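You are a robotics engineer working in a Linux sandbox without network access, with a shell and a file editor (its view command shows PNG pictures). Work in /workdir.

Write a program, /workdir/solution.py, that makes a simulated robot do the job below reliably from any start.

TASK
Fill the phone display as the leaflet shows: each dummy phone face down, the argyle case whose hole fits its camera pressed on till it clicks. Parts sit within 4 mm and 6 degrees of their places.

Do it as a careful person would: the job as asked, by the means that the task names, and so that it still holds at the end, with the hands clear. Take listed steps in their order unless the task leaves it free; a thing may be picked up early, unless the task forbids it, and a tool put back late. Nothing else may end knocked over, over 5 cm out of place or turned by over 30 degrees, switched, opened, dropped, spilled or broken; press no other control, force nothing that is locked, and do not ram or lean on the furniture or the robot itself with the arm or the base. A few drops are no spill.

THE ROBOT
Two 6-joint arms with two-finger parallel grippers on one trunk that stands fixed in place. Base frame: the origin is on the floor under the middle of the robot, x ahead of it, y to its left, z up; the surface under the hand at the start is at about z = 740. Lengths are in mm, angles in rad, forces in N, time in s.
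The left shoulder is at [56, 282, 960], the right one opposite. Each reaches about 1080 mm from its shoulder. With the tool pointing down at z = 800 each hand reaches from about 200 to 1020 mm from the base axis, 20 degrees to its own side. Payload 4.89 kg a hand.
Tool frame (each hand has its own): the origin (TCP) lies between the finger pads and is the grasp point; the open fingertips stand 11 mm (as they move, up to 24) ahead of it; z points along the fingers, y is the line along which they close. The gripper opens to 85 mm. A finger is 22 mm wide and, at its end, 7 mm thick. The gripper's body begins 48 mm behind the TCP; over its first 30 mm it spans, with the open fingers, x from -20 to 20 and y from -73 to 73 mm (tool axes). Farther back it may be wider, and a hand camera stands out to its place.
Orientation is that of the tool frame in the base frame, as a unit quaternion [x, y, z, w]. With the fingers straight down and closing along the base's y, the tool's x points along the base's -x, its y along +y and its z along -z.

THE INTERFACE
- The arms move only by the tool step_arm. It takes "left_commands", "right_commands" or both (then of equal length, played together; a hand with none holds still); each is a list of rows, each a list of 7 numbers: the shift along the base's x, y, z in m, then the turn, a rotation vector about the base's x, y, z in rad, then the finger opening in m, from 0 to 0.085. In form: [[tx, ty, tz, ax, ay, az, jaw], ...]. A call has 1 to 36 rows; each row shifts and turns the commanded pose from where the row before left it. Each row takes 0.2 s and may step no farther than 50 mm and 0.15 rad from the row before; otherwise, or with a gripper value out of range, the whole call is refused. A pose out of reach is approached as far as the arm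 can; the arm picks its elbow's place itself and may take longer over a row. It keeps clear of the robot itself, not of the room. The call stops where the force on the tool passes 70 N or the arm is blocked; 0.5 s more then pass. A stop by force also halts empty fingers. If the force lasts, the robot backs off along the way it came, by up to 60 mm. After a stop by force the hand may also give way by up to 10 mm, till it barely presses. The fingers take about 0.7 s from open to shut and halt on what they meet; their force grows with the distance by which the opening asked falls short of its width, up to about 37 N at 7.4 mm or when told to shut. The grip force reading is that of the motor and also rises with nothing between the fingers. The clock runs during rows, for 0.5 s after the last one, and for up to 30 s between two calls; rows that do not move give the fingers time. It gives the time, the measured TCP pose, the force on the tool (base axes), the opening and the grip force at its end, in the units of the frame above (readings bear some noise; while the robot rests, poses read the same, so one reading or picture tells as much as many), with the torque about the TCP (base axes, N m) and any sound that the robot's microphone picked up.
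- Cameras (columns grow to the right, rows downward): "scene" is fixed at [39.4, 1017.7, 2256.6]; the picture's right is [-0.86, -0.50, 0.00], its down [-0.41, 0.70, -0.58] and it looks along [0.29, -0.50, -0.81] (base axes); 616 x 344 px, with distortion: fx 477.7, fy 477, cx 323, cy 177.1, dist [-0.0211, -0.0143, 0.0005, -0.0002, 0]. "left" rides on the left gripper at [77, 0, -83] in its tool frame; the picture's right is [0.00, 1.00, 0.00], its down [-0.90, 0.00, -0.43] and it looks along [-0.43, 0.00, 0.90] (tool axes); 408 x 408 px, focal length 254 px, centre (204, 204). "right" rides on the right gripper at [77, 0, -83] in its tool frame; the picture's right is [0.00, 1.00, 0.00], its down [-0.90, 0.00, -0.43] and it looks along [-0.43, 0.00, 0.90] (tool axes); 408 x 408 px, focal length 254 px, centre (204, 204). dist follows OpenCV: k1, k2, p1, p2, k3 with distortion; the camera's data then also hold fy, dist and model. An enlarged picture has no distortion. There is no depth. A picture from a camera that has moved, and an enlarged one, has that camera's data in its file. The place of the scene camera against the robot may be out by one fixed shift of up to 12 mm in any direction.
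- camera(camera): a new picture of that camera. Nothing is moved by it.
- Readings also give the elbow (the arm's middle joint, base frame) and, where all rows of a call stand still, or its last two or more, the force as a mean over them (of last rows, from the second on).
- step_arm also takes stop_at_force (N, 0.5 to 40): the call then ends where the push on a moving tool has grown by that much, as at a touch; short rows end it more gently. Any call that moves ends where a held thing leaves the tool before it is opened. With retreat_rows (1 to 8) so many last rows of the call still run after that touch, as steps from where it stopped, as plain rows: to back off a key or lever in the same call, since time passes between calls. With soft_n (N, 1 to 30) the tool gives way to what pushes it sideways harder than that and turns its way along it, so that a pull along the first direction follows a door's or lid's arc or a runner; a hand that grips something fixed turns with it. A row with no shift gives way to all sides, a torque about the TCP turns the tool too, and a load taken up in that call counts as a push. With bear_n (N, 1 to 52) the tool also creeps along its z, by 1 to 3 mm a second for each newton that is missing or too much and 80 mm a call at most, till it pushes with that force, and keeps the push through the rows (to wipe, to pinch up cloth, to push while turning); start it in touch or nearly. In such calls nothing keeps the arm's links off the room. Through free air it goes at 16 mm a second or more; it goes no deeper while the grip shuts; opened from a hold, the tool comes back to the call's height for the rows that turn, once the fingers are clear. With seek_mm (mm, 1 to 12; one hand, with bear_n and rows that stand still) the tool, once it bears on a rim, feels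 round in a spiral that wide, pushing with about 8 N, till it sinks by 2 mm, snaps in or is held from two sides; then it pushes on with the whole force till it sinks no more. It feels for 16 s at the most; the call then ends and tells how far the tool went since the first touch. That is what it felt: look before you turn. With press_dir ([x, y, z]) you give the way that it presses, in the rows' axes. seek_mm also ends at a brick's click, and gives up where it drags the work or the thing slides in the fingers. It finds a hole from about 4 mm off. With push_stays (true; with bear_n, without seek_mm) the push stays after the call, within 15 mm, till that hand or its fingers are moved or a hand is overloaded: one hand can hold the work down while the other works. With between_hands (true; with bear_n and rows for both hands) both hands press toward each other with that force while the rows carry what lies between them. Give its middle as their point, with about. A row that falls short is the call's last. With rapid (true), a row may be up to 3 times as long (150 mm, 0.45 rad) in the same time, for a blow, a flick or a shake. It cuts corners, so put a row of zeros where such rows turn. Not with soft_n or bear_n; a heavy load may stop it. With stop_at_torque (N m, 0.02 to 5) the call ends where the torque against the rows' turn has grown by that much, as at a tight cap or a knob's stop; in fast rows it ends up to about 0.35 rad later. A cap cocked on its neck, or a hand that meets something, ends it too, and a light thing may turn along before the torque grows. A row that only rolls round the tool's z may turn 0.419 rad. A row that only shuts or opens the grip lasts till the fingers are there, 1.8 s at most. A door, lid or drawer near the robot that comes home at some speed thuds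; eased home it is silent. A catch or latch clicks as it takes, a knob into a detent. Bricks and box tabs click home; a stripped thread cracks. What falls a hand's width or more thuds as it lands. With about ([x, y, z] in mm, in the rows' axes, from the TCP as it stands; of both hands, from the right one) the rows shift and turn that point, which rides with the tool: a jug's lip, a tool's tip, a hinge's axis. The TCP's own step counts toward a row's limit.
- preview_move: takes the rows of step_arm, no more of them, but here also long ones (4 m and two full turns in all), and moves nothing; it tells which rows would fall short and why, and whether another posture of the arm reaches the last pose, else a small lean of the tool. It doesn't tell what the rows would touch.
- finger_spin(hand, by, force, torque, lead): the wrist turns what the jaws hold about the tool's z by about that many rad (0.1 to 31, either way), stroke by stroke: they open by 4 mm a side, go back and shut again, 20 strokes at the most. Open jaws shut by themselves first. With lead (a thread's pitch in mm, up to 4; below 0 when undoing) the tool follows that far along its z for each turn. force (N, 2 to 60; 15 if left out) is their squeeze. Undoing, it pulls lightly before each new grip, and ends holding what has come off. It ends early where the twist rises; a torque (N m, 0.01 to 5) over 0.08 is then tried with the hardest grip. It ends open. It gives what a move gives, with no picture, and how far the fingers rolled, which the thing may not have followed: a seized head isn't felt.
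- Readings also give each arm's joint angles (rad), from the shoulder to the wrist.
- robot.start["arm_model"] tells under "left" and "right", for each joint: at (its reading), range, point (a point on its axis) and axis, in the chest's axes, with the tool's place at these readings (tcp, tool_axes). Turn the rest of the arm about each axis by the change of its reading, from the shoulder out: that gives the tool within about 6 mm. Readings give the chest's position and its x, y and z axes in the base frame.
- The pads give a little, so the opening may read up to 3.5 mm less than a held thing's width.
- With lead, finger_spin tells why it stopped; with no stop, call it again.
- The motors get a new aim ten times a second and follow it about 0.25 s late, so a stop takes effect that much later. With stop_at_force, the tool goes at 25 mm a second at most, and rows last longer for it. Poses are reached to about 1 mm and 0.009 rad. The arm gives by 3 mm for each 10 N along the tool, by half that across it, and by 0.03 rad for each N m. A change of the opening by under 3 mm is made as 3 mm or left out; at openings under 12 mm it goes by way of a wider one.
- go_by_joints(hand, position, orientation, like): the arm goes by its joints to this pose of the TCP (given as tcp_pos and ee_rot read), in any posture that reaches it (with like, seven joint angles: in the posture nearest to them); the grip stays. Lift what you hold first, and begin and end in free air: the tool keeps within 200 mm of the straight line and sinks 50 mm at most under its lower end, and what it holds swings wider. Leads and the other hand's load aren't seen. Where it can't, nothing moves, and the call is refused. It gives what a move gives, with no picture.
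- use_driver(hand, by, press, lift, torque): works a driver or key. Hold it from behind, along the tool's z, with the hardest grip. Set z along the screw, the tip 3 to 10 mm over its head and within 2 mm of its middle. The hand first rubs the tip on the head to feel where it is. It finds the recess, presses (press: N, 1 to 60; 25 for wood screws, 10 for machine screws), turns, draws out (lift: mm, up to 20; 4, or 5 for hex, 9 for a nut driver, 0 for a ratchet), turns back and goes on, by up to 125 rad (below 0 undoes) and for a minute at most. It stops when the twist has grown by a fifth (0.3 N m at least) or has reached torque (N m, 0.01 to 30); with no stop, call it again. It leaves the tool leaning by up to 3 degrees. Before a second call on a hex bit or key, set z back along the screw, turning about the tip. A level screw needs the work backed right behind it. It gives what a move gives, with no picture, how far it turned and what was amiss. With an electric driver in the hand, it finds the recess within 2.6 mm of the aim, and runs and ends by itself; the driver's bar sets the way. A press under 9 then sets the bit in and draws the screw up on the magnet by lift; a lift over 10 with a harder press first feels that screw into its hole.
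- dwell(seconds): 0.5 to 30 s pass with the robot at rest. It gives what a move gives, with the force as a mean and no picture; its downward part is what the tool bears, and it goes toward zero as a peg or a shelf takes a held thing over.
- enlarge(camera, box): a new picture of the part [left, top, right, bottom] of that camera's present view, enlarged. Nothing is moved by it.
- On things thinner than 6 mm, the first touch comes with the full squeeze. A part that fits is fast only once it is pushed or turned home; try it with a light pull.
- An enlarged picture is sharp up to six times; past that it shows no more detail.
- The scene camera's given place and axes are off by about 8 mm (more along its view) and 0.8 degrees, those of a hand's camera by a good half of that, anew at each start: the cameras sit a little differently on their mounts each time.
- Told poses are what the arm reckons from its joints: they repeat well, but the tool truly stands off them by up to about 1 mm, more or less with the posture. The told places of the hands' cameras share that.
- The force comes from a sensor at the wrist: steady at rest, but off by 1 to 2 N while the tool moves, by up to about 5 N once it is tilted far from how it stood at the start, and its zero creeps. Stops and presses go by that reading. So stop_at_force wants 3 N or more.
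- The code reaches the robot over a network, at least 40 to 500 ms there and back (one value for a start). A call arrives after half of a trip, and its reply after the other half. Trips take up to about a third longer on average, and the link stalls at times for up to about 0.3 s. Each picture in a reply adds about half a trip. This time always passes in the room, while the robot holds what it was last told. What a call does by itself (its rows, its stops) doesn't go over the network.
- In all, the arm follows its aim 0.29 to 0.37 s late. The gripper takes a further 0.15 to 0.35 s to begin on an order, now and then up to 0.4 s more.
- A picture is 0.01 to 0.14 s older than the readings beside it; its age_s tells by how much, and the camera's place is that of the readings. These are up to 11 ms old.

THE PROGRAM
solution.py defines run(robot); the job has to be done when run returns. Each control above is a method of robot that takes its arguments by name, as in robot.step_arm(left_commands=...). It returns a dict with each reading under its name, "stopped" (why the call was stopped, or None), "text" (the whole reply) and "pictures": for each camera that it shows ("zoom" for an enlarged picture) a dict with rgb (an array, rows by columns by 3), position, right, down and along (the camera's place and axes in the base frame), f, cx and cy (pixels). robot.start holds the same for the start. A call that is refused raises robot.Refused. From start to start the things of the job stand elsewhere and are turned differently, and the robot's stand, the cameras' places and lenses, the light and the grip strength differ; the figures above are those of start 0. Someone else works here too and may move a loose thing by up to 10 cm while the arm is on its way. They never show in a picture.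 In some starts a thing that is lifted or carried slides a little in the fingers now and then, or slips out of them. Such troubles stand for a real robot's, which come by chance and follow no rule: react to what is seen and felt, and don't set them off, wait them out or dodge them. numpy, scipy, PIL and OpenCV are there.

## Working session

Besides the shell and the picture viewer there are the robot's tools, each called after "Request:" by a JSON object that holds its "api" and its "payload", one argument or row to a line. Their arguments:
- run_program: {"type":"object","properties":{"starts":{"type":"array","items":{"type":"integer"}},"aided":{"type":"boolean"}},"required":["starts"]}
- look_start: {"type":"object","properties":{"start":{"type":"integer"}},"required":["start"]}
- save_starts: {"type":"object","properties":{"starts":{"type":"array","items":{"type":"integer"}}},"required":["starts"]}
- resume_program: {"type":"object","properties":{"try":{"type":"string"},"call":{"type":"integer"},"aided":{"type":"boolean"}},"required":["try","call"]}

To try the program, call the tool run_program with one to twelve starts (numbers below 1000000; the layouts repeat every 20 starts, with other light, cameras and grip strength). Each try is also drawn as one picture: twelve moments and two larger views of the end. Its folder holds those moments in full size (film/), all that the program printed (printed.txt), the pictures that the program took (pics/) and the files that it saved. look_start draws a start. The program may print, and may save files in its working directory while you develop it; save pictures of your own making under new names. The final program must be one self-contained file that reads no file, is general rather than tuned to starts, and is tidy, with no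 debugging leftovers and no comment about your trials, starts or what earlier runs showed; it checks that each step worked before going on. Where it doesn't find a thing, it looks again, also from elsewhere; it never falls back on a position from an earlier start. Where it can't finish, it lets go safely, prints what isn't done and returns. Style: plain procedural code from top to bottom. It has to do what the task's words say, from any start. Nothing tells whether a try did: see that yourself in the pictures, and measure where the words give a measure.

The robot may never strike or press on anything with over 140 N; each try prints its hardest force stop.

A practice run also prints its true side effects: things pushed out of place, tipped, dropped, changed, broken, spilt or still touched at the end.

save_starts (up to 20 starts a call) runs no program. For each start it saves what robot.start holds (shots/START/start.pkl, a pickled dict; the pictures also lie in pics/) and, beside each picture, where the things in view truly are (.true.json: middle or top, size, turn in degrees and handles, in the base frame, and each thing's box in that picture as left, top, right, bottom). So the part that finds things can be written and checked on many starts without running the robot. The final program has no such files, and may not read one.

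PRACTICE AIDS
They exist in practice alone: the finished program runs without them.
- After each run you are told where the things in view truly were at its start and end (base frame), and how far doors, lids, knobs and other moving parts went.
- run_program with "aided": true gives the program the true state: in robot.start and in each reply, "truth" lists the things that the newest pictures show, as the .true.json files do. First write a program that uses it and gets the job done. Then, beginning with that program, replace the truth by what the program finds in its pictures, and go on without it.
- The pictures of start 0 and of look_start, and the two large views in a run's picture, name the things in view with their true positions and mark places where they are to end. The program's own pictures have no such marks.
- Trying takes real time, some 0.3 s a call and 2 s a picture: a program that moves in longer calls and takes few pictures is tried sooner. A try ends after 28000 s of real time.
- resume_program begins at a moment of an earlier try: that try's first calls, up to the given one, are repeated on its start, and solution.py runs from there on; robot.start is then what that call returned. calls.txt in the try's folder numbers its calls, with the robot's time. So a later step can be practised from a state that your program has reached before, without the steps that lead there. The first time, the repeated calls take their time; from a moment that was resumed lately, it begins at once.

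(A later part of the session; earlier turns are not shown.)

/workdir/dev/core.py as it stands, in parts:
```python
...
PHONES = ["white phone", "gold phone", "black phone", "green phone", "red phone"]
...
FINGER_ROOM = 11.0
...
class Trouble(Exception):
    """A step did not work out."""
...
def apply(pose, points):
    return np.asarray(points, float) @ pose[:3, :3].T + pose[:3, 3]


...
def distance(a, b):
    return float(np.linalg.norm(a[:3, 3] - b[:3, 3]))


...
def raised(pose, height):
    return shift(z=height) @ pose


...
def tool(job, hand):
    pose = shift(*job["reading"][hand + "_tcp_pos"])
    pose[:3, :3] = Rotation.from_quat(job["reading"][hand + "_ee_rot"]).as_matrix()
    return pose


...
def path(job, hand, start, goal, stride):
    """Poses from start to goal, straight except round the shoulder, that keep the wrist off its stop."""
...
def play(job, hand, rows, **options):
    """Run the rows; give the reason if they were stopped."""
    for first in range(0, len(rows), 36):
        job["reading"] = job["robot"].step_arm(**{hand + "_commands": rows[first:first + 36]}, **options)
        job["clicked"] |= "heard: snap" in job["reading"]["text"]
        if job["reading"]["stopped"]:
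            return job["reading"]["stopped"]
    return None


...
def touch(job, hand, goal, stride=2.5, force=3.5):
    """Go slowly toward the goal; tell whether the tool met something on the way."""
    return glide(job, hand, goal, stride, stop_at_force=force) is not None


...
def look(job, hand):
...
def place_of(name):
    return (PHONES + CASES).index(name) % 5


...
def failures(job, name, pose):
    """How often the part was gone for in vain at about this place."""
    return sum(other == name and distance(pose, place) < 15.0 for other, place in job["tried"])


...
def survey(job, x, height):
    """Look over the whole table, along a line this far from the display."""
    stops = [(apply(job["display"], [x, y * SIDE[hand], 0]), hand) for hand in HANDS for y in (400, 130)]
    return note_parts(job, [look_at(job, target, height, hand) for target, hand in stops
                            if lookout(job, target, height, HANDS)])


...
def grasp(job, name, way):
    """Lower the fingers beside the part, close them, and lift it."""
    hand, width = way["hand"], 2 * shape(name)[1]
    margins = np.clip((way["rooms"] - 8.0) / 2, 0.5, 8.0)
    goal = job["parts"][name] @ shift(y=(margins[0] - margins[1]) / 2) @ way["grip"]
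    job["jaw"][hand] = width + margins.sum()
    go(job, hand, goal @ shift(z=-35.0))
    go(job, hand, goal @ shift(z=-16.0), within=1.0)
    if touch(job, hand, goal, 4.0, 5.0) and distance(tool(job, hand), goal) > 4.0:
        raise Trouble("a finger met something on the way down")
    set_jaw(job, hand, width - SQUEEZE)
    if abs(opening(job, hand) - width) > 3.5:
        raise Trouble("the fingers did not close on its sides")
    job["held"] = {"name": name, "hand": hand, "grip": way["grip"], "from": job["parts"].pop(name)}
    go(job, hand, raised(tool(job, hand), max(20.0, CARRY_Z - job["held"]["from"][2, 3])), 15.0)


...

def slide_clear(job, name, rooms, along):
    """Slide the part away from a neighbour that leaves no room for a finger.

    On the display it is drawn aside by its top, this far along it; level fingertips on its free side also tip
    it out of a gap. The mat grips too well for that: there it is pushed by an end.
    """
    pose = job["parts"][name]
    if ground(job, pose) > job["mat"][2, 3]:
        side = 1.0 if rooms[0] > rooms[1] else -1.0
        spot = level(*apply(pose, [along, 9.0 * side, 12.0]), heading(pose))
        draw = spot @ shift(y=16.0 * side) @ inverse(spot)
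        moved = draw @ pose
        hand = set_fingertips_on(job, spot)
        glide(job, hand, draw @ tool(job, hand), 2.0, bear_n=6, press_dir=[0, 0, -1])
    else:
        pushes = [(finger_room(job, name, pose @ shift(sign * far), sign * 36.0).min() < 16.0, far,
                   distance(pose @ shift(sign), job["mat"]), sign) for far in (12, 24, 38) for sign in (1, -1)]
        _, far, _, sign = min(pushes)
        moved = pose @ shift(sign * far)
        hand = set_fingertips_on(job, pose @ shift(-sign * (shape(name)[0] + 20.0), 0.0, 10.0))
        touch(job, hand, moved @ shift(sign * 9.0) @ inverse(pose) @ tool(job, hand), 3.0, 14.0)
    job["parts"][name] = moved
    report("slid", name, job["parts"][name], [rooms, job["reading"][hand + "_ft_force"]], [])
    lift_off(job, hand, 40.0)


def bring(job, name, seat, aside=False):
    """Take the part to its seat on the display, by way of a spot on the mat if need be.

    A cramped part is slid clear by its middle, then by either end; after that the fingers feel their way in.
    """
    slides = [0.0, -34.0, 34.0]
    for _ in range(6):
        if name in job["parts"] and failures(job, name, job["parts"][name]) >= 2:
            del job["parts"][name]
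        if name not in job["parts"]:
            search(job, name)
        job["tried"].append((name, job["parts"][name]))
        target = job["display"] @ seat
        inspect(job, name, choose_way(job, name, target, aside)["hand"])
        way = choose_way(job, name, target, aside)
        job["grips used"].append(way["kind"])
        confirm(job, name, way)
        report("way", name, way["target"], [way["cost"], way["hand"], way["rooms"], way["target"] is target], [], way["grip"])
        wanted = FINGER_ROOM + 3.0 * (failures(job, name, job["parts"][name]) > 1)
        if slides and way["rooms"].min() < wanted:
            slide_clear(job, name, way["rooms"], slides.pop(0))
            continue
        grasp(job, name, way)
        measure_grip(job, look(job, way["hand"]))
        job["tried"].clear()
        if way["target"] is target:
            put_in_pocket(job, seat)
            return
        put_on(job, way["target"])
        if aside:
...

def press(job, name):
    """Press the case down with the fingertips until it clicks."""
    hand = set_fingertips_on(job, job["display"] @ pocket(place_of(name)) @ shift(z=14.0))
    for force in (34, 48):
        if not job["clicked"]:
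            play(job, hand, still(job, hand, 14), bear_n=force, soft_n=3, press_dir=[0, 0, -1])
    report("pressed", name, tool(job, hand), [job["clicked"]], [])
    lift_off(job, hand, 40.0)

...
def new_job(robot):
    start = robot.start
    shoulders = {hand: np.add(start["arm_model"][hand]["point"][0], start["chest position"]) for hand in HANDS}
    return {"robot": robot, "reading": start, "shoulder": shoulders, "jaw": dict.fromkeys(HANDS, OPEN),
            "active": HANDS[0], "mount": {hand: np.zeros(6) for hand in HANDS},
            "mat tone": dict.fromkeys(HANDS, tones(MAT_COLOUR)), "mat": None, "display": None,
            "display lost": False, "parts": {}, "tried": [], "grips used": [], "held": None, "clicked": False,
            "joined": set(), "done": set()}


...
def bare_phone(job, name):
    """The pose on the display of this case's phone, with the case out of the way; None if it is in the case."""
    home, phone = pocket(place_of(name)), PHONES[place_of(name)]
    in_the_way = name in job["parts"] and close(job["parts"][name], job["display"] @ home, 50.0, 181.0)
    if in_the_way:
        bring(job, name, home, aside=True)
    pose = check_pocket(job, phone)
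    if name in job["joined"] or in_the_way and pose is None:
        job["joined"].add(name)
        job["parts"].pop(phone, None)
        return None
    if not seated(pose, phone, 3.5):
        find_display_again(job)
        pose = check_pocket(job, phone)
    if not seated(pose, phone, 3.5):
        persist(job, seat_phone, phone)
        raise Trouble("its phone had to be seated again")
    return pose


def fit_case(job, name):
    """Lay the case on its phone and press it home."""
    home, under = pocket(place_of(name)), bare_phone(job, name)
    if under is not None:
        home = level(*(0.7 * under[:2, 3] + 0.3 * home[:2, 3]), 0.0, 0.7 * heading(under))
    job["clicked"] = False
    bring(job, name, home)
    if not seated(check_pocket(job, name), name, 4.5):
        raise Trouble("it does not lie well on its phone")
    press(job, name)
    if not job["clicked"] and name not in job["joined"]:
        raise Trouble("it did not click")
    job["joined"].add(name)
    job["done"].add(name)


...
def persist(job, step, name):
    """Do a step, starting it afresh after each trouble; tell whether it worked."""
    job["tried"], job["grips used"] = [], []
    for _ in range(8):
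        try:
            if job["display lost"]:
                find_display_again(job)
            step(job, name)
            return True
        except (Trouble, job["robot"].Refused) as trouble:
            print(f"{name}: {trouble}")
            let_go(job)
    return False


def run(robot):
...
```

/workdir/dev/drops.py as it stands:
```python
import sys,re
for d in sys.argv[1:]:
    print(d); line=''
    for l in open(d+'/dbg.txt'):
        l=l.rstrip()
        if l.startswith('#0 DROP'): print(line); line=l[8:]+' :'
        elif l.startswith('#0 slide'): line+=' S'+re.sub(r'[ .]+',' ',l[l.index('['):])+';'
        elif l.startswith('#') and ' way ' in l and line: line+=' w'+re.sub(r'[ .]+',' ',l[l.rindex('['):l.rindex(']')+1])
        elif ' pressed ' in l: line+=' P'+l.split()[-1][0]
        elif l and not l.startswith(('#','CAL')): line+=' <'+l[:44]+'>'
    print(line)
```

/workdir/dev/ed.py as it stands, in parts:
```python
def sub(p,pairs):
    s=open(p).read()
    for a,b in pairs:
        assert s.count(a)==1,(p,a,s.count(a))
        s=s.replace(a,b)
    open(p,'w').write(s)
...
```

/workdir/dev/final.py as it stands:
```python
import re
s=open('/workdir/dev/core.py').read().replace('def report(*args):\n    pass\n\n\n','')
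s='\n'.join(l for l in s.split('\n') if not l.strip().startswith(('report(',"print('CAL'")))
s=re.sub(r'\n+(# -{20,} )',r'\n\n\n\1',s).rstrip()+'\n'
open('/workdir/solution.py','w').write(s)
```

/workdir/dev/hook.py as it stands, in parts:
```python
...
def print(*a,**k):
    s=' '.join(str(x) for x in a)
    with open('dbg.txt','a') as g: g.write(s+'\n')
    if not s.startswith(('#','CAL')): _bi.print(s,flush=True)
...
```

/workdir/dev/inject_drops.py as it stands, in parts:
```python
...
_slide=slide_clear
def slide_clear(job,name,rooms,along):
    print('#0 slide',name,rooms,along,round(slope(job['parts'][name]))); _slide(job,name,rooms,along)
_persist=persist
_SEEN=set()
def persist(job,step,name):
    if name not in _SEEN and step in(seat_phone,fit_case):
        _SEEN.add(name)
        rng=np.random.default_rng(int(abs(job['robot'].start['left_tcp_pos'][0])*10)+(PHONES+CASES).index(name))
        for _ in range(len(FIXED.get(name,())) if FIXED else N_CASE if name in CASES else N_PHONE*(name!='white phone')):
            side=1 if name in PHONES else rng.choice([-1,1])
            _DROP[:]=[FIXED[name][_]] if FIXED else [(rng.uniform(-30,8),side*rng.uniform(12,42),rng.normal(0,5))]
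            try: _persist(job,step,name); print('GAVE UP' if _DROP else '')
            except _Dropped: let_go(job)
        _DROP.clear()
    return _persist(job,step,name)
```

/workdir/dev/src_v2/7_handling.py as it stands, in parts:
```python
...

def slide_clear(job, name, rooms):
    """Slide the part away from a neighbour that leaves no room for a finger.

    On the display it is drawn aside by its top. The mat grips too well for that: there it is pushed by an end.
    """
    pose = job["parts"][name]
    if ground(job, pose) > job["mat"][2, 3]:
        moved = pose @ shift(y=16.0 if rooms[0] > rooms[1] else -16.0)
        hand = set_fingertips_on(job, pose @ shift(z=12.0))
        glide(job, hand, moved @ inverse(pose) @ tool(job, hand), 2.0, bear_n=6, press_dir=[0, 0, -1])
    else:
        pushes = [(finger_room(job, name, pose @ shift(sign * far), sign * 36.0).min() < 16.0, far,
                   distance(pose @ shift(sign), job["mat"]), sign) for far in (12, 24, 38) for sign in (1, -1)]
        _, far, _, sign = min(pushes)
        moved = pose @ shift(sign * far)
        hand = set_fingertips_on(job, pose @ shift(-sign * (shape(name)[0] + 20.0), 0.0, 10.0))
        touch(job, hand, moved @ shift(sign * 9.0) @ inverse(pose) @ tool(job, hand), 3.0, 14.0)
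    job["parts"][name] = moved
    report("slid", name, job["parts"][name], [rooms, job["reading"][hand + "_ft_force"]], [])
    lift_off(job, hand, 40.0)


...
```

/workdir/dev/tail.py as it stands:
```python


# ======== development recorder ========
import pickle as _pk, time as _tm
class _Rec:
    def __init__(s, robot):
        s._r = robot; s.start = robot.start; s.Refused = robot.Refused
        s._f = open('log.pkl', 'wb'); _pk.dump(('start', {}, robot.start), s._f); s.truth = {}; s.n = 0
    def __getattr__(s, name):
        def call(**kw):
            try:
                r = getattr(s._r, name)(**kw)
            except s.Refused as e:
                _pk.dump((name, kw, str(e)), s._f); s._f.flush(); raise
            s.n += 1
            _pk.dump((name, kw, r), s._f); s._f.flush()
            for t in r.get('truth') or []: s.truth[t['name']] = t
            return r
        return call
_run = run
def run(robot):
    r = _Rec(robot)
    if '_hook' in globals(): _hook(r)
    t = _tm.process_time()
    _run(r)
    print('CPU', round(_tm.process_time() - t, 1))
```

```bash
cd /workdir && python - <<'E'
import sys; sys.path.insert(0,'dev')
from ed import sub
sub('src/2_motion.py',[
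('''        job["clicked"] |= "heard: snap" in job["reading"]["text"]
''','''        if "heard: snap" in job["reading"]["text"]:
            job["clicked"].add(job["working on"])
''')])
sub('src/7_handling.py',[
('''    """Lower the fingers beside the part, close them, and lift it."""''',
 '''    """Lower the fingers beside the part, close them, and lift it. In a tight gap the top of its sides will do."""'''),
('''    if touch(job, hand, goal, 4.0, 5.0) and distance(tool(job, hand), goal) > 4.0:
''','''    short = distance(tool(job, hand), goal) if touch(job, hand, goal, 4.0, 5.0) else 0.0
    if short > 7.0:
'''),
('''"grip": way["grip"], "from"''','''"grip": raised(way["grip"], short), "from"'''),
('''def slide_clear(job, name, rooms, along):''','''def slide_clear(job, name, rooms):'''),
('''    On the display it is drawn aside by its top, this far along it; level fingertips on its free side also tip
    it out of a gap. The mat grips too well for that: there it is pushed by an end.
''','''    On the display it is drawn aside by its top, each time at another spot; level fingertips on its free side
    also tip it out of a gap. The mat grips too well for that: there it is pushed by an end.
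'''),
('''apply(pose, [along, 9.0 * side, 12.0])''','''apply(pose, [next(job["slide spots"]), 9.0 * side, 12.0])'''),
('''    A cramped part is slid clear by its middle, then by either end; after that the fingers feel their way in.
    """
    slides = [0.0, -34.0, 34.0]
    for _ in range(6):
''','''    A cramped part is slid clear once; after that the fingers feel their way into what room there is.
    """
    slid = False
    for _ in range(4):
'''),
('''        wanted = FINGER_ROOM + 3.0 * (failures(job, name, job["parts"][name]) > 1)
        if slides and way["rooms"].min() < wanted:
            slide_clear(job, name, way["rooms"], slides.pop(0))
''','''        if way["rooms"].min() < FINGER_ROOM and not slid:
            slide_clear(job, name, way["rooms"])
            slid = True
'''),
('''        if not job["clicked"]:
''','''        if name not in job["clicked"]:
'''),
('''[job["clicked"]], [])''','''[name in job["clicked"]], [])''')])
sub('src/9_main.py',[
('''"tried": [], "grips used": [], "held": None, "clicked": False,
            "joined": set(), "done": set()}''','''"held": None, "working on": None, "tried": [], "grips used": [],
            "slide spots": None, "clicked": set(), "done": set()}'''),
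('''    """The pose on the display of this case's phone, with the case out of the way; None if it is in the case."""
''','''    """The pose on the display of this case's phone, with the case out of the way.

    None if it is in the case, or may be, since it left its pocket along with the case and lies nowhere else.
    """
'''),
('''    if name in job["joined"] or in_the_way and pose is None:
        job["joined"].add(name)
        job["parts"].pop(phone, None)
        return None
''','''    if in_the_way and pose is None:
        job["done"].discard(phone)
    if name in job["clicked"] or pose is None and phone not in job["done"]:
        job["parts"].pop(phone, None)
        if name in job["clicked"] or phone not in survey(job, -140, 380):
            return None
'''),
('''    job["clicked"] = False
''',''),
('''    press(job, name)
    if not job["clicked"] and name not in job["joined"]:
        raise Trouble("it did not click")
    job["joined"].add(name)
    job["done"].add(name)
''','''    if name not in job["clicked"]:
        press(job, name)
    if name not in job["clicked"]:
        raise Trouble("it did not click")
    job["done"] |= {name, PHONES[place_of(name)]}
'''),
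('''    job["tried"], job["grips used"] = [], []
    for _ in range(8):
        try:
''','''    job["tried"], job["grips used"], job["slide spots"] = [], [], itertools.cycle((0.0, -34.0, 34.0))
    for _ in range(8):
        job["working on"] = name
        try:
''')])
s=open('dev/inject_drops.py').read()
s=s.replace("def slide_clear(job,name,rooms,along):","def slide_clear(job,name,rooms):").replace("rooms,along,round","rooms,round").replace("_slide(job,name,rooms,along)","_slide(job,name,rooms)")
s=s.replace("def persist(job,step,name):\n","import time as _t\n_T0=_t.time()\nclass _Late(Exception): pass\n_look=look\ndef look(job,hand):\n    if _t.time()-_T0>CAP or job['reading']['time']>1500: raise _Late()\n    return _look(job,hand)\n_run0=run\ndef run(robot):\n    try: _run0(robot)\n    except _Late: print('CAPPED')\ndef persist(job,step,name):\n    if name in SKIP: return False\n")
open('dev/inject_drops.py','w').write(s)
E
./build.sh && grep -n "joined" dev/core.py; awk 'length>120' dev/core.py | grep -v report; (cat dev/core.py dev/hook.py; echo; echo "CAP=1200; SKIP=('white phone','red phone'); FIXED={'blue case':[(1,-21,0)],'purple case':[(4,20,0)]}"; cat dev/inject_drops.py dev/tail.py) > solution.py && python -m py_compile solution.py && sed -n '/^def bare_phone/,/^def check_finished/p' dev/core.py
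```

```text
def bare_phone(job, name):
    """The pose on the display of this case's phone, with the case out of the way.

    None if it is in the case, or may be, since it left its pocket along with the case and lies nowhere else.
    """
    home, phone = pocket(place_of(name)), PHONES[place_of(name)]
    in_the_way = name in job["parts"] and close(job["parts"][name], job["display"] @ home, 50.0, 181.0)
    if in_the_way:
        bring(job, name, home, aside=True)
    pose = check_pocket(job, phone)
    if in_the_way and pose is None:
        job["done"].discard(phone)
    if name in job["clicked"] or pose is None and phone not in job["done"]:
        job["parts"].pop(phone, None)
        if name in job["clicked"] or phone not in survey(job, -140, 380):
            return None
    if not seated(pose, phone, 3.5):
        find_display_again(job)
        pose = check_pocket(job, phone)
    if not seated(pose, phone, 3.5):
        persist(job, seat_phone, phone)
        raise Trouble("its phone had to be seated again")
    return pose


def fit_case(job, name):
    """Lay the case on its phone and press it home."""
    home, under = pocket(place_of(name)), bare_phone(job, name)
    if under is not None:
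        home = level(*(0.7 * under[:2, 3] + 0.3 * home[:2, 3]), 0.0, 0.7 * heading(under))
    bring(job, name, home)
    if not seated(check_pocket(job, name), name, 4.5):
        raise Trouble("it does not lie well on its phone")
    if name not in job["clicked"]:
        press(job, name)
    if name not in job["clicked"]:
        raise Trouble("it did not click")
    job["done"] |= {name, PHONES[place_of(name)]}


def check_finished(job, name):
```

Request:
{"api": "run_program", "payload": {
  "starts": [14],
  "aided": true
}}

```text
start 14: the program ran to its end; ended at 959 s after 559 calls; force stops 0; side effects: none; picture: runs/038_start14/film.png
truly, at the start (base frame, mm): white dummy phone middle [403.0, 147.0, 755.0], turned -87.0 degrees; gold dummy phone middle [402.0, 491.0, 752.0], turned -15.0 degrees; black dummy phone middle [403.0, 61.0, 755.0], turned -92.0 degrees; green dummy phone middle [403.0, 319.0, 755.0], turned -93.0 degrees; red dummy phone middle [403.0, 233.0, 755.0], turned -89.0 degrees; small grey argyle case middle [403.0, -203.0, 754.0], turned -87.0 degrees; small blue argyle case middle [431.0, -405.0, 754.0], turned 28.0 degrees; small pink argyle case middle [403.0, -31.0, 754.0], turned -92.0 degrees; small purple argyle case middle [403.0, -289.0, 754.0], turned -91.0 degrees; small clear argyle case middle [403.0, -117.0, 754.0], turned -88.0 degrees; leaflet middle [790.0, 15.0, 873.0], turned -90.0 degrees; phone display middle [573.0, 15.0, 755.0], turned -90.0 degrees; phone work mat middle [495.0, 15.0, 744.0], turned -90.0 degrees; blue polishing cloth middle [758.0, 524.0, 758.0], its own corners [[699.0, 597.0, 749.0], [737.0, 515.0, 741.0], [746.0, 469.0, 744.0], [812.0, 604.0, 741.0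]], 26% lying open; purple t-shirt middle [819.0, -567.0, 784.0], its own corners (two of the hem, then the upper outer ends) [[912.0, -559.0, 743.0], [808.0, -586.0, 742.0], [899.0, -439.0, 752.0], [887.0, -627.0, 741.0]], the middle of its top edge [708.0, -535.0, 744.0], 12% lying open
truly, at the end (base frame, mm): white dummy phone middle [403.0, 147.0, 755.0], turned -87.0 degrees; gold dummy phone middle [580.0, 101.0, 764.0], turned -90.0 degrees; black dummy phone middle [580.0, 16.0, 764.0], turned -90.0 degrees; green dummy phone middle [582.0, -73.0, 764.0], turned -90.0 degrees; red dummy phone middle [403.0, 233.0, 755.0], turned -89.0 degrees; small grey argyle case middle [403.0, -203.0, 754.0], turned -87.0 degrees; small blue argyle case middle [580.0, 101.0, 764.0], turned -90.0 degrees; small pink argyle case middle [580.0, 16.0, 764.0], turned -90.0 degrees; small purple argyle case middle [581.0, -54.0, 770.0], turned -86.0 degrees; small clear argyle case middle [403.0, -117.0, 754.0], turned -88.0 degrees; blue polishing cloth middle [758.0, 524.0, 758.0], its own corners [[699.0, 597.0, 749.0], [737.0, 515.0, 741.0], [746.0, 469.0, 744.0], [812.0, 604.0, 741.0]], 26% lying open
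blue case: the fingers did not close on its sides
purple case: it does not lie as it did
purple case: a finger met something on the way down
purple case: the fingers did not close on its sides
purple case: the fingers did not close on its sides
purple case: the fingers did not close on its sides
purple case: the fingers did not close on its sides
CAPPED
CPU 146.4
```

```bash
cd /workdir && cp dev/final_v3.py solution.py && python dev/drops.py $(ls -d runs/*_start14 | tail -1) | cut -c1-600
```

```text
runs/038_start14

blue case 1 -21 0 t=267.9 : w[26 11 ] <blue case: the fingers did not close on its > w[26 14 ] w[26 26 ] PT w[26 26 ] PT <purple case: it does not lie as it did> w[26 26 ]
purple case 4 20 0 t=506.4 : w[ 5 26 ] S[ 5 26 ] 13; w[ 7 26 ] <purple case: a finger met something on the w> w[ 7 26 ] S[ 7 26 ] 13; w[ 8 26 ] <purple case: the fingers did not close on it> w[ 5 26 ] S[ 5 26 ] 13; w[ 9 26 ] <purple case: the fingers did not close on it> w[10 26 ] S[10 26 ] 14; w[11 26 ] <purple case: the fingers did not close on it> w[11 26 ] <purple case: the fingers did not close on it> <CAPPED> <CPU 146.4>
```

```bash
cd /workdir; ls; cat build.sh; ls src dev runs | head -120; wc -l src/*.py dev/final_v3.py
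```

```text
__pycache__
build.sh
dev
pics
runs
shots
solution.py
src
start0
#!/bin/bash
cd /workdir
cat src/[0-9]_*.py > dev/core.py
if [ "$1" = final ]; then python3 dev/final.py; else cat dev/core.py dev/hook.py dev/tail.py > solution.py; fi
python3 -m py_compile solution.py
dev:
ba.py
common.py
core.py
drops.py
ed.py
final.py
final_v1.py
final_v2.py
final_v3.py
hook.py
inject.py
inject_drops.py
inject_grips.py
kin.py
last_test.py
logs.py
mont.py
offline.py
src_v2
summ.py
tail.py

runs:
002_start1
003_start0
004_start9
005_start9
006_start9
007_start9
008_start9
009_start1
010_start1
010_start3
011_start0
011_start10
011_start11
011_start12
011_start2
011_start4
011_start5
011_start6
011_start7
011_start8
012_start9
013_start9
014_start9
015_start9
016_start9
017_start1
017_start3
017_start5
018_start12
018_start17
019_start13
019_start19
020_start20
020_start22
020_start23
020_start24
021_start24
021_start26
021_start27
021_start28
021_start30
022_start31
022_start34
022_start35
022_start36
022_start38
023_start26
024_start28
025_start28
026_start1000
026_start2001
026_start3002
026_start4003
026_start5004
026_start6005
027_start10009
027_start11010
027_start12011
027_start13012
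027_start7006
027_start8007
027_start9008
028_start14013
028_start15014
028_start16015
028_start17016
028_start18017
028_start19018
028_start20019
029_start19018
030_start38
031_start108367
031_start119688
031_start131009
031_start31400
031_start42721
031_start53862
031_start64183
031_start75504
031_start86925
031_start97246
032_start142010
032_start153331
032_start164652
032_start175973
032_start187294
032_start198615
032_start209936
032_start221257
032_start232578
032_start243899
033_start175973
033_start187294
033_start243899
034_start10
034_start175973
   126 src/1_head.py
   170 src/2_motion.py
   109 src/3_views.py
   179 src/4_display.py
   313 src/5_parts.py
    86 src/6_plans.py
   240 src/7_handling.py
   133 src/9_main.py
  1328 dev/final_v3.py
  2684 total
```

```bash
cd /workdir; ./build.sh final; cp solution.py dev/final_v4.py; diff dev/final_v3.py dev/final_v4.py; awk 'length>120' solution.py | wc -l; grep -n "report" solution.py
```

```text
209c209,210
<         job["clicked"] |= "heard: snap" in job["reading"]["text"]
---
>         if "heard: snap" in job["reading"]["text"]:
>             job["clicked"].add(job["working on"])
918c919
<     """The free width for a finger on the part's left and on its right."""
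---
>     """The free width for a finger on the part's left and on its right; the finger leans as the part does."""
919a921
>     finger = np.array(list(itertools.product((-14, -5, 5, 14), [0], (4, 8, 12, 16)))) + [along, 0, 0]
922,923c924
<         points = apply(pose, [[(along + x, side * (shape(name)[1] + gap), 4.0) for x in (-14, -5, 5, 14)]
<                               for gap in gaps])
---
>         points = apply(pose, finger + np.outer(side * (shape(name)[1] + gaps), [0, 1, 0])[:, None])
1016c1017
<     """Lower the fingers beside the part, close them, and lift it."""
---
>     """Lower the fingers beside the part, close them, and lift it. In a tight gap the top of its sides will do."""
1018c1019
<     margins = np.clip((way["rooms"] - 8.0) / 2, 2.0, 8.0)
---
>     margins = np.clip((way["rooms"] - 8.0) / 2, 0.5, 8.0)
1023c1024,1025
<     if touch(job, hand, goal, 4.0, 5.0) and distance(tool(job, hand), goal) > 4.0:
---
>     short = distance(tool(job, hand), goal) if touch(job, hand, goal, 4.0, 5.0) else 0.0
>     if short > 7.0:
1028c1030
<     job["held"] = {"name": name, "hand": hand, "grip": way["grip"], "from": job["parts"].pop(name)}
---
>     job["held"] = {"name": name, "hand": hand, "grip": raised(way["grip"], short), "from": job["parts"].pop(name)}
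1141c1143,1144
<     On the display it is drawn aside by its top. The mat grips too well for that: there it is pushed by an end.
---
>     On the display it is drawn aside by its top, each time at another spot; level fingertips on its free side
>     also tip it out of a gap. The mat grips too well for that: there it is pushed by an end.
1145,1147c1148,1153
<         moved = pose @ shift(y=16.0 if rooms[0] > rooms[1] else -16.0)
<         hand = set_fingertips_on(job, pose @ shift(z=12.0))
<         glide(job, hand, moved @ inverse(pose) @ tool(job, hand), 2.0, bear_n=6, press_dir=[0, 0, -1])
---
>         side = 1.0 if rooms[0] > rooms[1] else -1.0
>         spot = level(*apply(pose, [next(job["slide spots"]), 9.0 * side, 12.0]), heading(pose))
>         draw = spot @ shift(y=16.0 * side) @ inverse(spot)
>         moved = draw @ pose
>         hand = set_fingertips_on(job, spot)
>         glide(job, hand, draw @ tool(job, hand), 2.0, bear_n=6, press_dir=[0, 0, -1])
1160c1166,1170
<     """Take the part to its seat on the display, by way of a spot on the mat if need be."""
---
>     """Take the part to its seat on the display, by way of a spot on the mat if need be.
> 
>     A cramped part is slid clear once; after that the fingers feel their way into what room there is.
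>     """
>     slid = False
1172c1182
<         if way["rooms"].min() < FINGER_ROOM:
---
>         if way["rooms"].min() < FINGER_ROOM and not slid:
1173a1184
>             slid = True
1203c1214
<         if not job["clicked"]:
---
>         if name not in job["clicked"]:
1216,1217c1227,1228
<             "display lost": False, "parts": {}, "tried": [], "grips used": [], "held": None, "clicked": False,
<             "joined": set(), "done": set()}
---
>             "display lost": False, "parts": {}, "held": None, "working on": None, "tried": [], "grips used": [],
>             "slide spots": None, "clicked": set(), "done": set()}
1246c1257,1260
<     """The pose on the display of this case's phone, with the case out of the way; None if it is in the case."""
---
>     """The pose on the display of this case's phone, with the case out of the way.
> 
>     None if it is in the case, or may be, since it left its pocket along with the case and lies nowhere else.
>     """
1252,1253c1266,1268
<     if name in job["joined"] or in_the_way and pose is None:
<         job["joined"].add(name)
---
>     if in_the_way and pose is None:
>         job["done"].discard(phone)
>     if name in job["clicked"] or pose is None and phone not in job["done"]:
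1255c1270,1271
<         return None
---
>         if name in job["clicked"] or phone not in survey(job, -140, 380):
>             return None
1270d1285
<     job["clicked"] = False
1274,1275c1289,1291
<     press(job, name)
<     if not job["clicked"] and name not in job["joined"]:
---
>     if name not in job["clicked"]:
>         press(job, name)
>     if name not in job["clicked"]:
1277,1278c1293
<     job["joined"].add(name)
<     job["done"].add(name)
---
>     job["done"] |= {name, PHONES[place_of(name)]}
1295c1310
<     job["tried"], job["grips used"] = [], []
---
>     job["tried"], job["grips used"], job["slide spots"] = [], [], itertools.cycle((0.0, -34.0, 34.0))
1296a1312
>         job["working on"] = name
0
```

```bash
cd /workdir; ls runs | tail -30; ls runs/038_start14; tail -60 runs/038_start14/printed.txt
```

```text
032_start153331
032_start164652
032_start175973
032_start187294
032_start198615
032_start209936
032_start221257
032_start232578
032_start243899
033_start175973
033_start187294
033_start243899
034_start10
034_start175973
034_start243899
034_start5
035_start254510
035_start265831
035_start276152
035_start287473
035_start298794
035_start309115
035_start320436
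035_start331757
035_start342078
035_start353399
036_start11
036_start14
037_start14
038_start14
calls.txt
dbg.txt
film
film.png
fits.pkl
log.pkl
pics
printed.txt
solution.py
blue case: the fingers did not close on its sides
purple case: it does not lie as it did
purple case: a finger met something on the way down
purple case: the fingers did not close on its sides
purple case: the fingers did not close on its sides
purple case: the fingers did not close on its sides
purple case: the fingers did not close on its sides
CAPPED
CPU 146.4
```

```bash
cd /workdir; sed -n 1,300p solution.py
```

```text
"""Fill the argyle case display: seat five dummy phones, then click a case onto each.

Poses are 4 x 4 matrices in the base frame, lengths in mm, angles in degrees.
A part's frame lies in the middle of its underside, x toward its camera end.
The display's frame lies in the middle of its plate, x away from the argyle band.
"""
import itertools

import cv2
import numpy as np
from scipy.optimize import least_squares
from scipy.spatial.transform import Rotation

# The leaflet: phones in their pockets from left to right, then their cases in the same order.
PHONES = ["white phone", "gold phone", "black phone", "green phone", "red phone"]
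CASES = ["grey case", "blue case", "pink case", "purple case", "clear case"]
# Each pair's camera: middle, and half the straight length, along and across the part.
MARKS = [(43, 0, 0, 0), (43, 14, 0, 0), (31, 0, 0, 7.5), (32, -14, 7.5, 0), (43, -14, 0, 0)]
# Colours as tones (see below), relative to the mat.
TONES = {
    "white phone": (0.37, 0.16, -0.17), "gold phone": (-0.04, 0.39, -0.89), "black phone": (-0.7, 0.15, -0.1),
    "green phone": (-0.33, -0.57, -0.21), "red phone": (-0.45, 1.42, -0.83), "grey case": (-0.73, 0.16, -0.07),
    "blue case": (-1.21, -0.23, 1.49), "pink case": (-0.1, 1.11, -0.29), "purple case": (-0.37, 0.4, 0.44),
    "clear case": (-0.03, 0.08, -0.08)}
# The clear case takes on some of the colour of wood or of the red phone under it.
CLEAR_TINTS = [(0.0, 0.22, -0.3), (-0.05, 0.51, -0.33)]
TONE_AXES = np.float32([[1 / 3, 1.5, -0.75], [1 / 3, -1.5, -0.75], [1 / 3, 0, 1.5]])
MAT_COLOUR = (100, 112, 122)
# Half length, half width, corner radius, and the side's profile as (inset, height).
PHONE_SHAPE = (55.0, 27.0, 8.0, [(1.6, 0.3), (0.6, 2.0), (0.0, 5.0), (0.15, 9.5), (0.9, 12.0)])
CASE_SHAPE = (57.0, 29.0, 10.0, [(0.2, 0.3), (0.0, 2.0), (0.1, 11.0), (0.9, 12.8)])
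CLEAR_PANEL = (3.6, 12.3)

TABLE_Z = 740.0
MAT_THICKNESS, PLATE_THICKNESS = 8.0, 9.0
PLATE_HALF = (75.5, 220.0)
POCKET_X, POCKET_PITCH = 7.0, 85.0
MAT_X, MAT_HALF = -78.0, (165.0, 440.0)

HANDS = ("left", "right")
SIDE = {"left": 1, "right": -1}
CAMERA_IN_TOOL = np.array([77.0, 0.0, -83.0])
CAMERA_LEAN = 25.5
OPEN = 85.0
FINGER_ROOM = 11.0
# Enough for the full grip. Empty fingers that shut any farther would reach down into the mat.
SQUEEZE = 11.0
LOOK_HEIGHT = 110.0
CARRY_Z = TABLE_Z + 58.0

# How far a fit may shift and turn a part along its own axes.
FLAT = (5, 5, 0.7, 0.3, 0.3, 5)
LYING = (5, 5, 4, 4, 4, 5)
UNMOVED = (1.5, 1, 0.5, 0.5, 0.5, 1)
SLIPPED = (6, 1, 3, 1, 5, 1)
# How far from the model its edges are looked for, round by round.
WIDE, NARROW = (4.0, 2.5, 1.5, 1.0), (1.5, 1.0, 1.0)
LIKE_ENOUGH = 0.32


class Trouble(Exception):
    """A step did not work out."""


# ---------------------------------------------------------------- geometry

def shift(x=0.0, y=0.0, z=0.0):
    pose = np.eye(4)
    pose[:3, 3] = x, y, z
    return pose


def turn(axis, degrees):
    pose = np.eye(4)
    pose[:3, :3] = Rotation.from_euler(axis, degrees, degrees=True).as_matrix()
    return pose


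def nudge(step):
    """The pose for a shift (mm) and a rotation vector (degrees), given as six numbers."""
    pose = shift(*step[:3])
    pose[:3, :3] = Rotation.from_rotvec(np.radians(step[3:])).as_matrix()
    return pose


def inverse(pose):
    return np.linalg.inv(pose)


def apply(pose, points):
    return np.asarray(points, float) @ pose[:3, :3].T + pose[:3, 3]


def heading(pose):
    """The turn about the vertical, read from the y axis; it serves parts and tools alike."""
    return np.degrees(np.arctan2(-pose[0, 1], pose[1, 1]))


def wrap(degrees):
    return (degrees + 180.0) % 360.0 - 180.0


def level(x, y, z, yaw):
    return shift(x, y, z) @ turn("z", yaw)


def distance(a, b):
    return float(np.linalg.norm(a[:3, 3] - b[:3, 3]))


def outside(pose, half, points):
    """How far the points lie outside a rectangle of this half size, seen along its z; negative within."""
    beyond = abs(apply(inverse(pose), points)[..., :2]) - half
    return np.linalg.norm(np.maximum(beyond, 0), axis=-1) + np.minimum(beyond.max(-1), 0)


def close(a, b, millimetres, degrees):
    return distance(a, b) < millimetres and abs(wrap(heading(a) - heading(b))) < degrees


def raised(pose, height):
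    return shift(z=height) @ pose


DOWN = turn("y", 180)


# ---------------------------------------------------------------- arms

def tool(job, hand):
    pose = shift(*job["reading"][hand + "_tcp_pos"])
    pose[:3, :3] = Rotation.from_quat(job["reading"][hand + "_ee_rot"]).as_matrix()
    return pose


def opening(job, hand):
    return float(job["reading"][hand + "_gripper_width"])


def fingertip(width):
    """How far the fingertips stand ahead of the TCP at this opening."""
    return float(np.sqrt(57.0 ** 2 - (width / 2 - 5.5) ** 2) - 32.7)


def posture(job, hand, pose):
    """The arm's bearing, its span from shoulder to wrist, and the tool's roll against the wrist."""
    wrist = pose[:3, 3] - 242.0 * pose[:3, 2] - job["shoulder"][hand]
    radius = max(np.hypot(wrist[0], wrist[1]), 135.0)
    bearing = np.arctan2(wrist[1], wrist[0]) + SIDE[hand] * np.arcsin(134.0 / radius)
    across = np.array([-np.sin(bearing), np.cos(bearing), 0.0])
    outward = np.cross(pose[:3, 2], across)
    outward /= np.linalg.norm(outward)
    joint = wrist - 100.0 * outward
    span = np.linalg.norm(joint - across * (joint @ across))
    roll = np.arctan2(-outward @ pose[:3, 1], -outward @ pose[:3, 0])
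    return np.degrees(bearing), span, np.degrees(roll)


def in_reach(job, hand, *poses):
    for pose in poses:
        _, span, roll = posture(job, hand, pose)
        if not 160.0 < span < 806.0 or abs(roll) > 169.0:
            return False
    return True


def path(job, hand, start, goal, stride):
    """Poses from start to goal, straight except round the shoulder, that keep the wrist off its stop."""
    centre, t = job["shoulder"][hand], np.linspace(0, 1, 101)
    places = np.linspace(start[:3, 3], goal[:3, 3], len(t)) - centre
    radii = np.hypot(places[:, 0], places[:, 1])
    places[:, :2] *= np.maximum(1.0, min(radii[0], radii[-1], 360.0) / radii)[:, None]
    angles = np.degrees(np.arctan2(places[:, 1], places[:, 0]))
    ends, leans = [], []
    for pose in (start, goal):
        bearing, _, roll = posture(job, hand, pose)
        ends.append(bearing + roll + wrap(heading(pose) - bearing - roll))
        leans.append((turn("z", -ends[-1]) @ pose)[:3, :3])
    yaws = angles + np.interp(t, (0, 1), ends - angles[[0, -1]])
    lean = Rotation.from_matrix(leans[1] @ leans[0].T).as_rotvec(degrees=True)
    effort = np.cumsum(np.maximum(np.linalg.norm(np.diff(places, axis=0), axis=1) / stride,
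                                  (abs(np.diff(yaws)) + np.linalg.norm(lean) * t[1]) / 8.0 + 1e-6))
    count = int(np.ceil(effort[-1]))
    paces = np.ones(count) if count < 3 else np.r_[0.35, 0.7, np.ones(count - 2), 0.7, 0.35]
    poses = [start]
    for part in np.interp(np.cumsum(paces) / paces.sum() * effort[-1], np.r_[0, effort], t):
        pose = level(*(centre + [np.interp(part, t, axis) for axis in places.T]), np.interp(part, t, yaws))
        pose[:3, :3] = (pose @ nudge(np.r_[0, 0, 0, part * lean]))[:3, :3] @ leans[0]
        poses.append(pose)
    return poses


def rows_along(poses, jaw):
    rows = []
    for a, b in zip(poses, poses[1:]):
        spin = Rotation.from_matrix(b[:3, :3] @ a[:3, :3].T).as_rotvec()
        rows.append([float(v) for v in (*(b[:3, 3] - a[:3, 3]) / 1000, *spin, jaw / 1000)])
    return rows


def still(job, hand, count):
    return [[0.0] * 6 + [job["jaw"][hand] / 1000]] * count


def play(job, hand, rows, **options):
    """Run the rows; give the reason if they were stopped."""
    for first in range(0, len(rows), 36):
        job["reading"] = job["robot"].step_arm(**{hand + "_commands": rows[first:first + 36]}, **options)
        if "heard: snap" in job["reading"]["text"]:
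            job["clicked"].add(job["working on"])
        if job["reading"]["stopped"]:
            return job["reading"]["stopped"]
    return None


def set_jaw(job, hand, width):
    job["jaw"][hand] = float(width)
    play(job, hand, still(job, hand, 2))


def glide(job, hand, goal, stride=45.0, **options):
    rows = rows_along(path(job, hand, tool(job, hand), goal, stride), job["jaw"][hand])
    return play(job, hand, rows + still(job, hand, 1), **options)


def go(job, hand, goal, stride=45.0, within=2.0):
    """Move through free air, and correct until the tool is there."""
    for _ in range(3):
        stopped = glide(job, hand, goal, stride)
        if stopped:
            raise Trouble(f"the {hand} arm was stopped: {stopped}")
        if distance(tool(job, hand), goal) < within:
            return
    if distance(tool(job, hand), goal) > within + 3.0:
        raise Trouble(f"the {hand} arm fell short")


def touch(job, hand, goal, stride=2.5, force=3.5):
    """Go slowly toward the goal; tell whether the tool met something on the way."""
    return glide(job, hand, goal, stride, stop_at_force=force) is not None


def rise(job, hand, z):
    """Go straight up to this height, or as far toward it as the arm reaches."""
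    for _ in range(4):
        here = tool(job, hand)
        lift = z - here[2, 3]
        while lift > 3.0 and posture(job, hand, shift(z=lift) @ here)[1] > 812.0:
            lift -= 5.0
        if lift <= 3.0:
            return
        glide(job, hand, shift(z=lift) @ here, 30.0)


def route_clear(job, hand, goals):
    """Ask the robot whether the arm can pass through these poses in turn."""
    poses = [tool(job, hand)]
    for goal in goals:
        way = path(job, hand, poses[-1], goal, 45.0)
        poses += way[:0:-(len(way) // 9 + 1)][::-1]
    try:
        reply = job["robot"].preview_move(**{hand + "_commands": rows_along(poses, OPEN)})
    except job["robot"].Refused:
        return False
    return "fall short" not in reply["text"]


def park_pose(hand):
    return shift(400.0, 330.0 * SIDE[hand], TABLE_Z + 610.0) @ turn("y", -10) @ DOWN


def draw_back(job, hand):
    """Leave the start pose: over the leaflet, but out from under the wall shelf before going higher."""
    rise(job, hand, TABLE_Z + 320.0)
    here = tool(job, hand)
    go(job, hand, shift(x=park_pose(hand)[0, 3] - here[0, 3]) @ here, within=5.0)


def park(job, hand):
    if distance(tool(job, hand), park_pose(hand)) > 10.0:
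        rise(job, hand, TABLE_Z + 110.0)
        go(job, hand, park_pose(hand), within=5.0)


def take_turn(job, hand):
    """Make room for this arm: the other one waits high above its own side."""
    park(job, HANDS[1 - HANDS.index(hand)])
    job["active"] = hand


def travel(job, hand, goal):
    """Bring the empty hand to a pose above the things on the table."""
    take_turn(job, hand)
    rise(job, hand, min(goal[2, 3], TABLE_Z + 110.0))
    go(job, hand, goal)


# ---------------------------------------------------------------- pictures

def tones(rgb):
```

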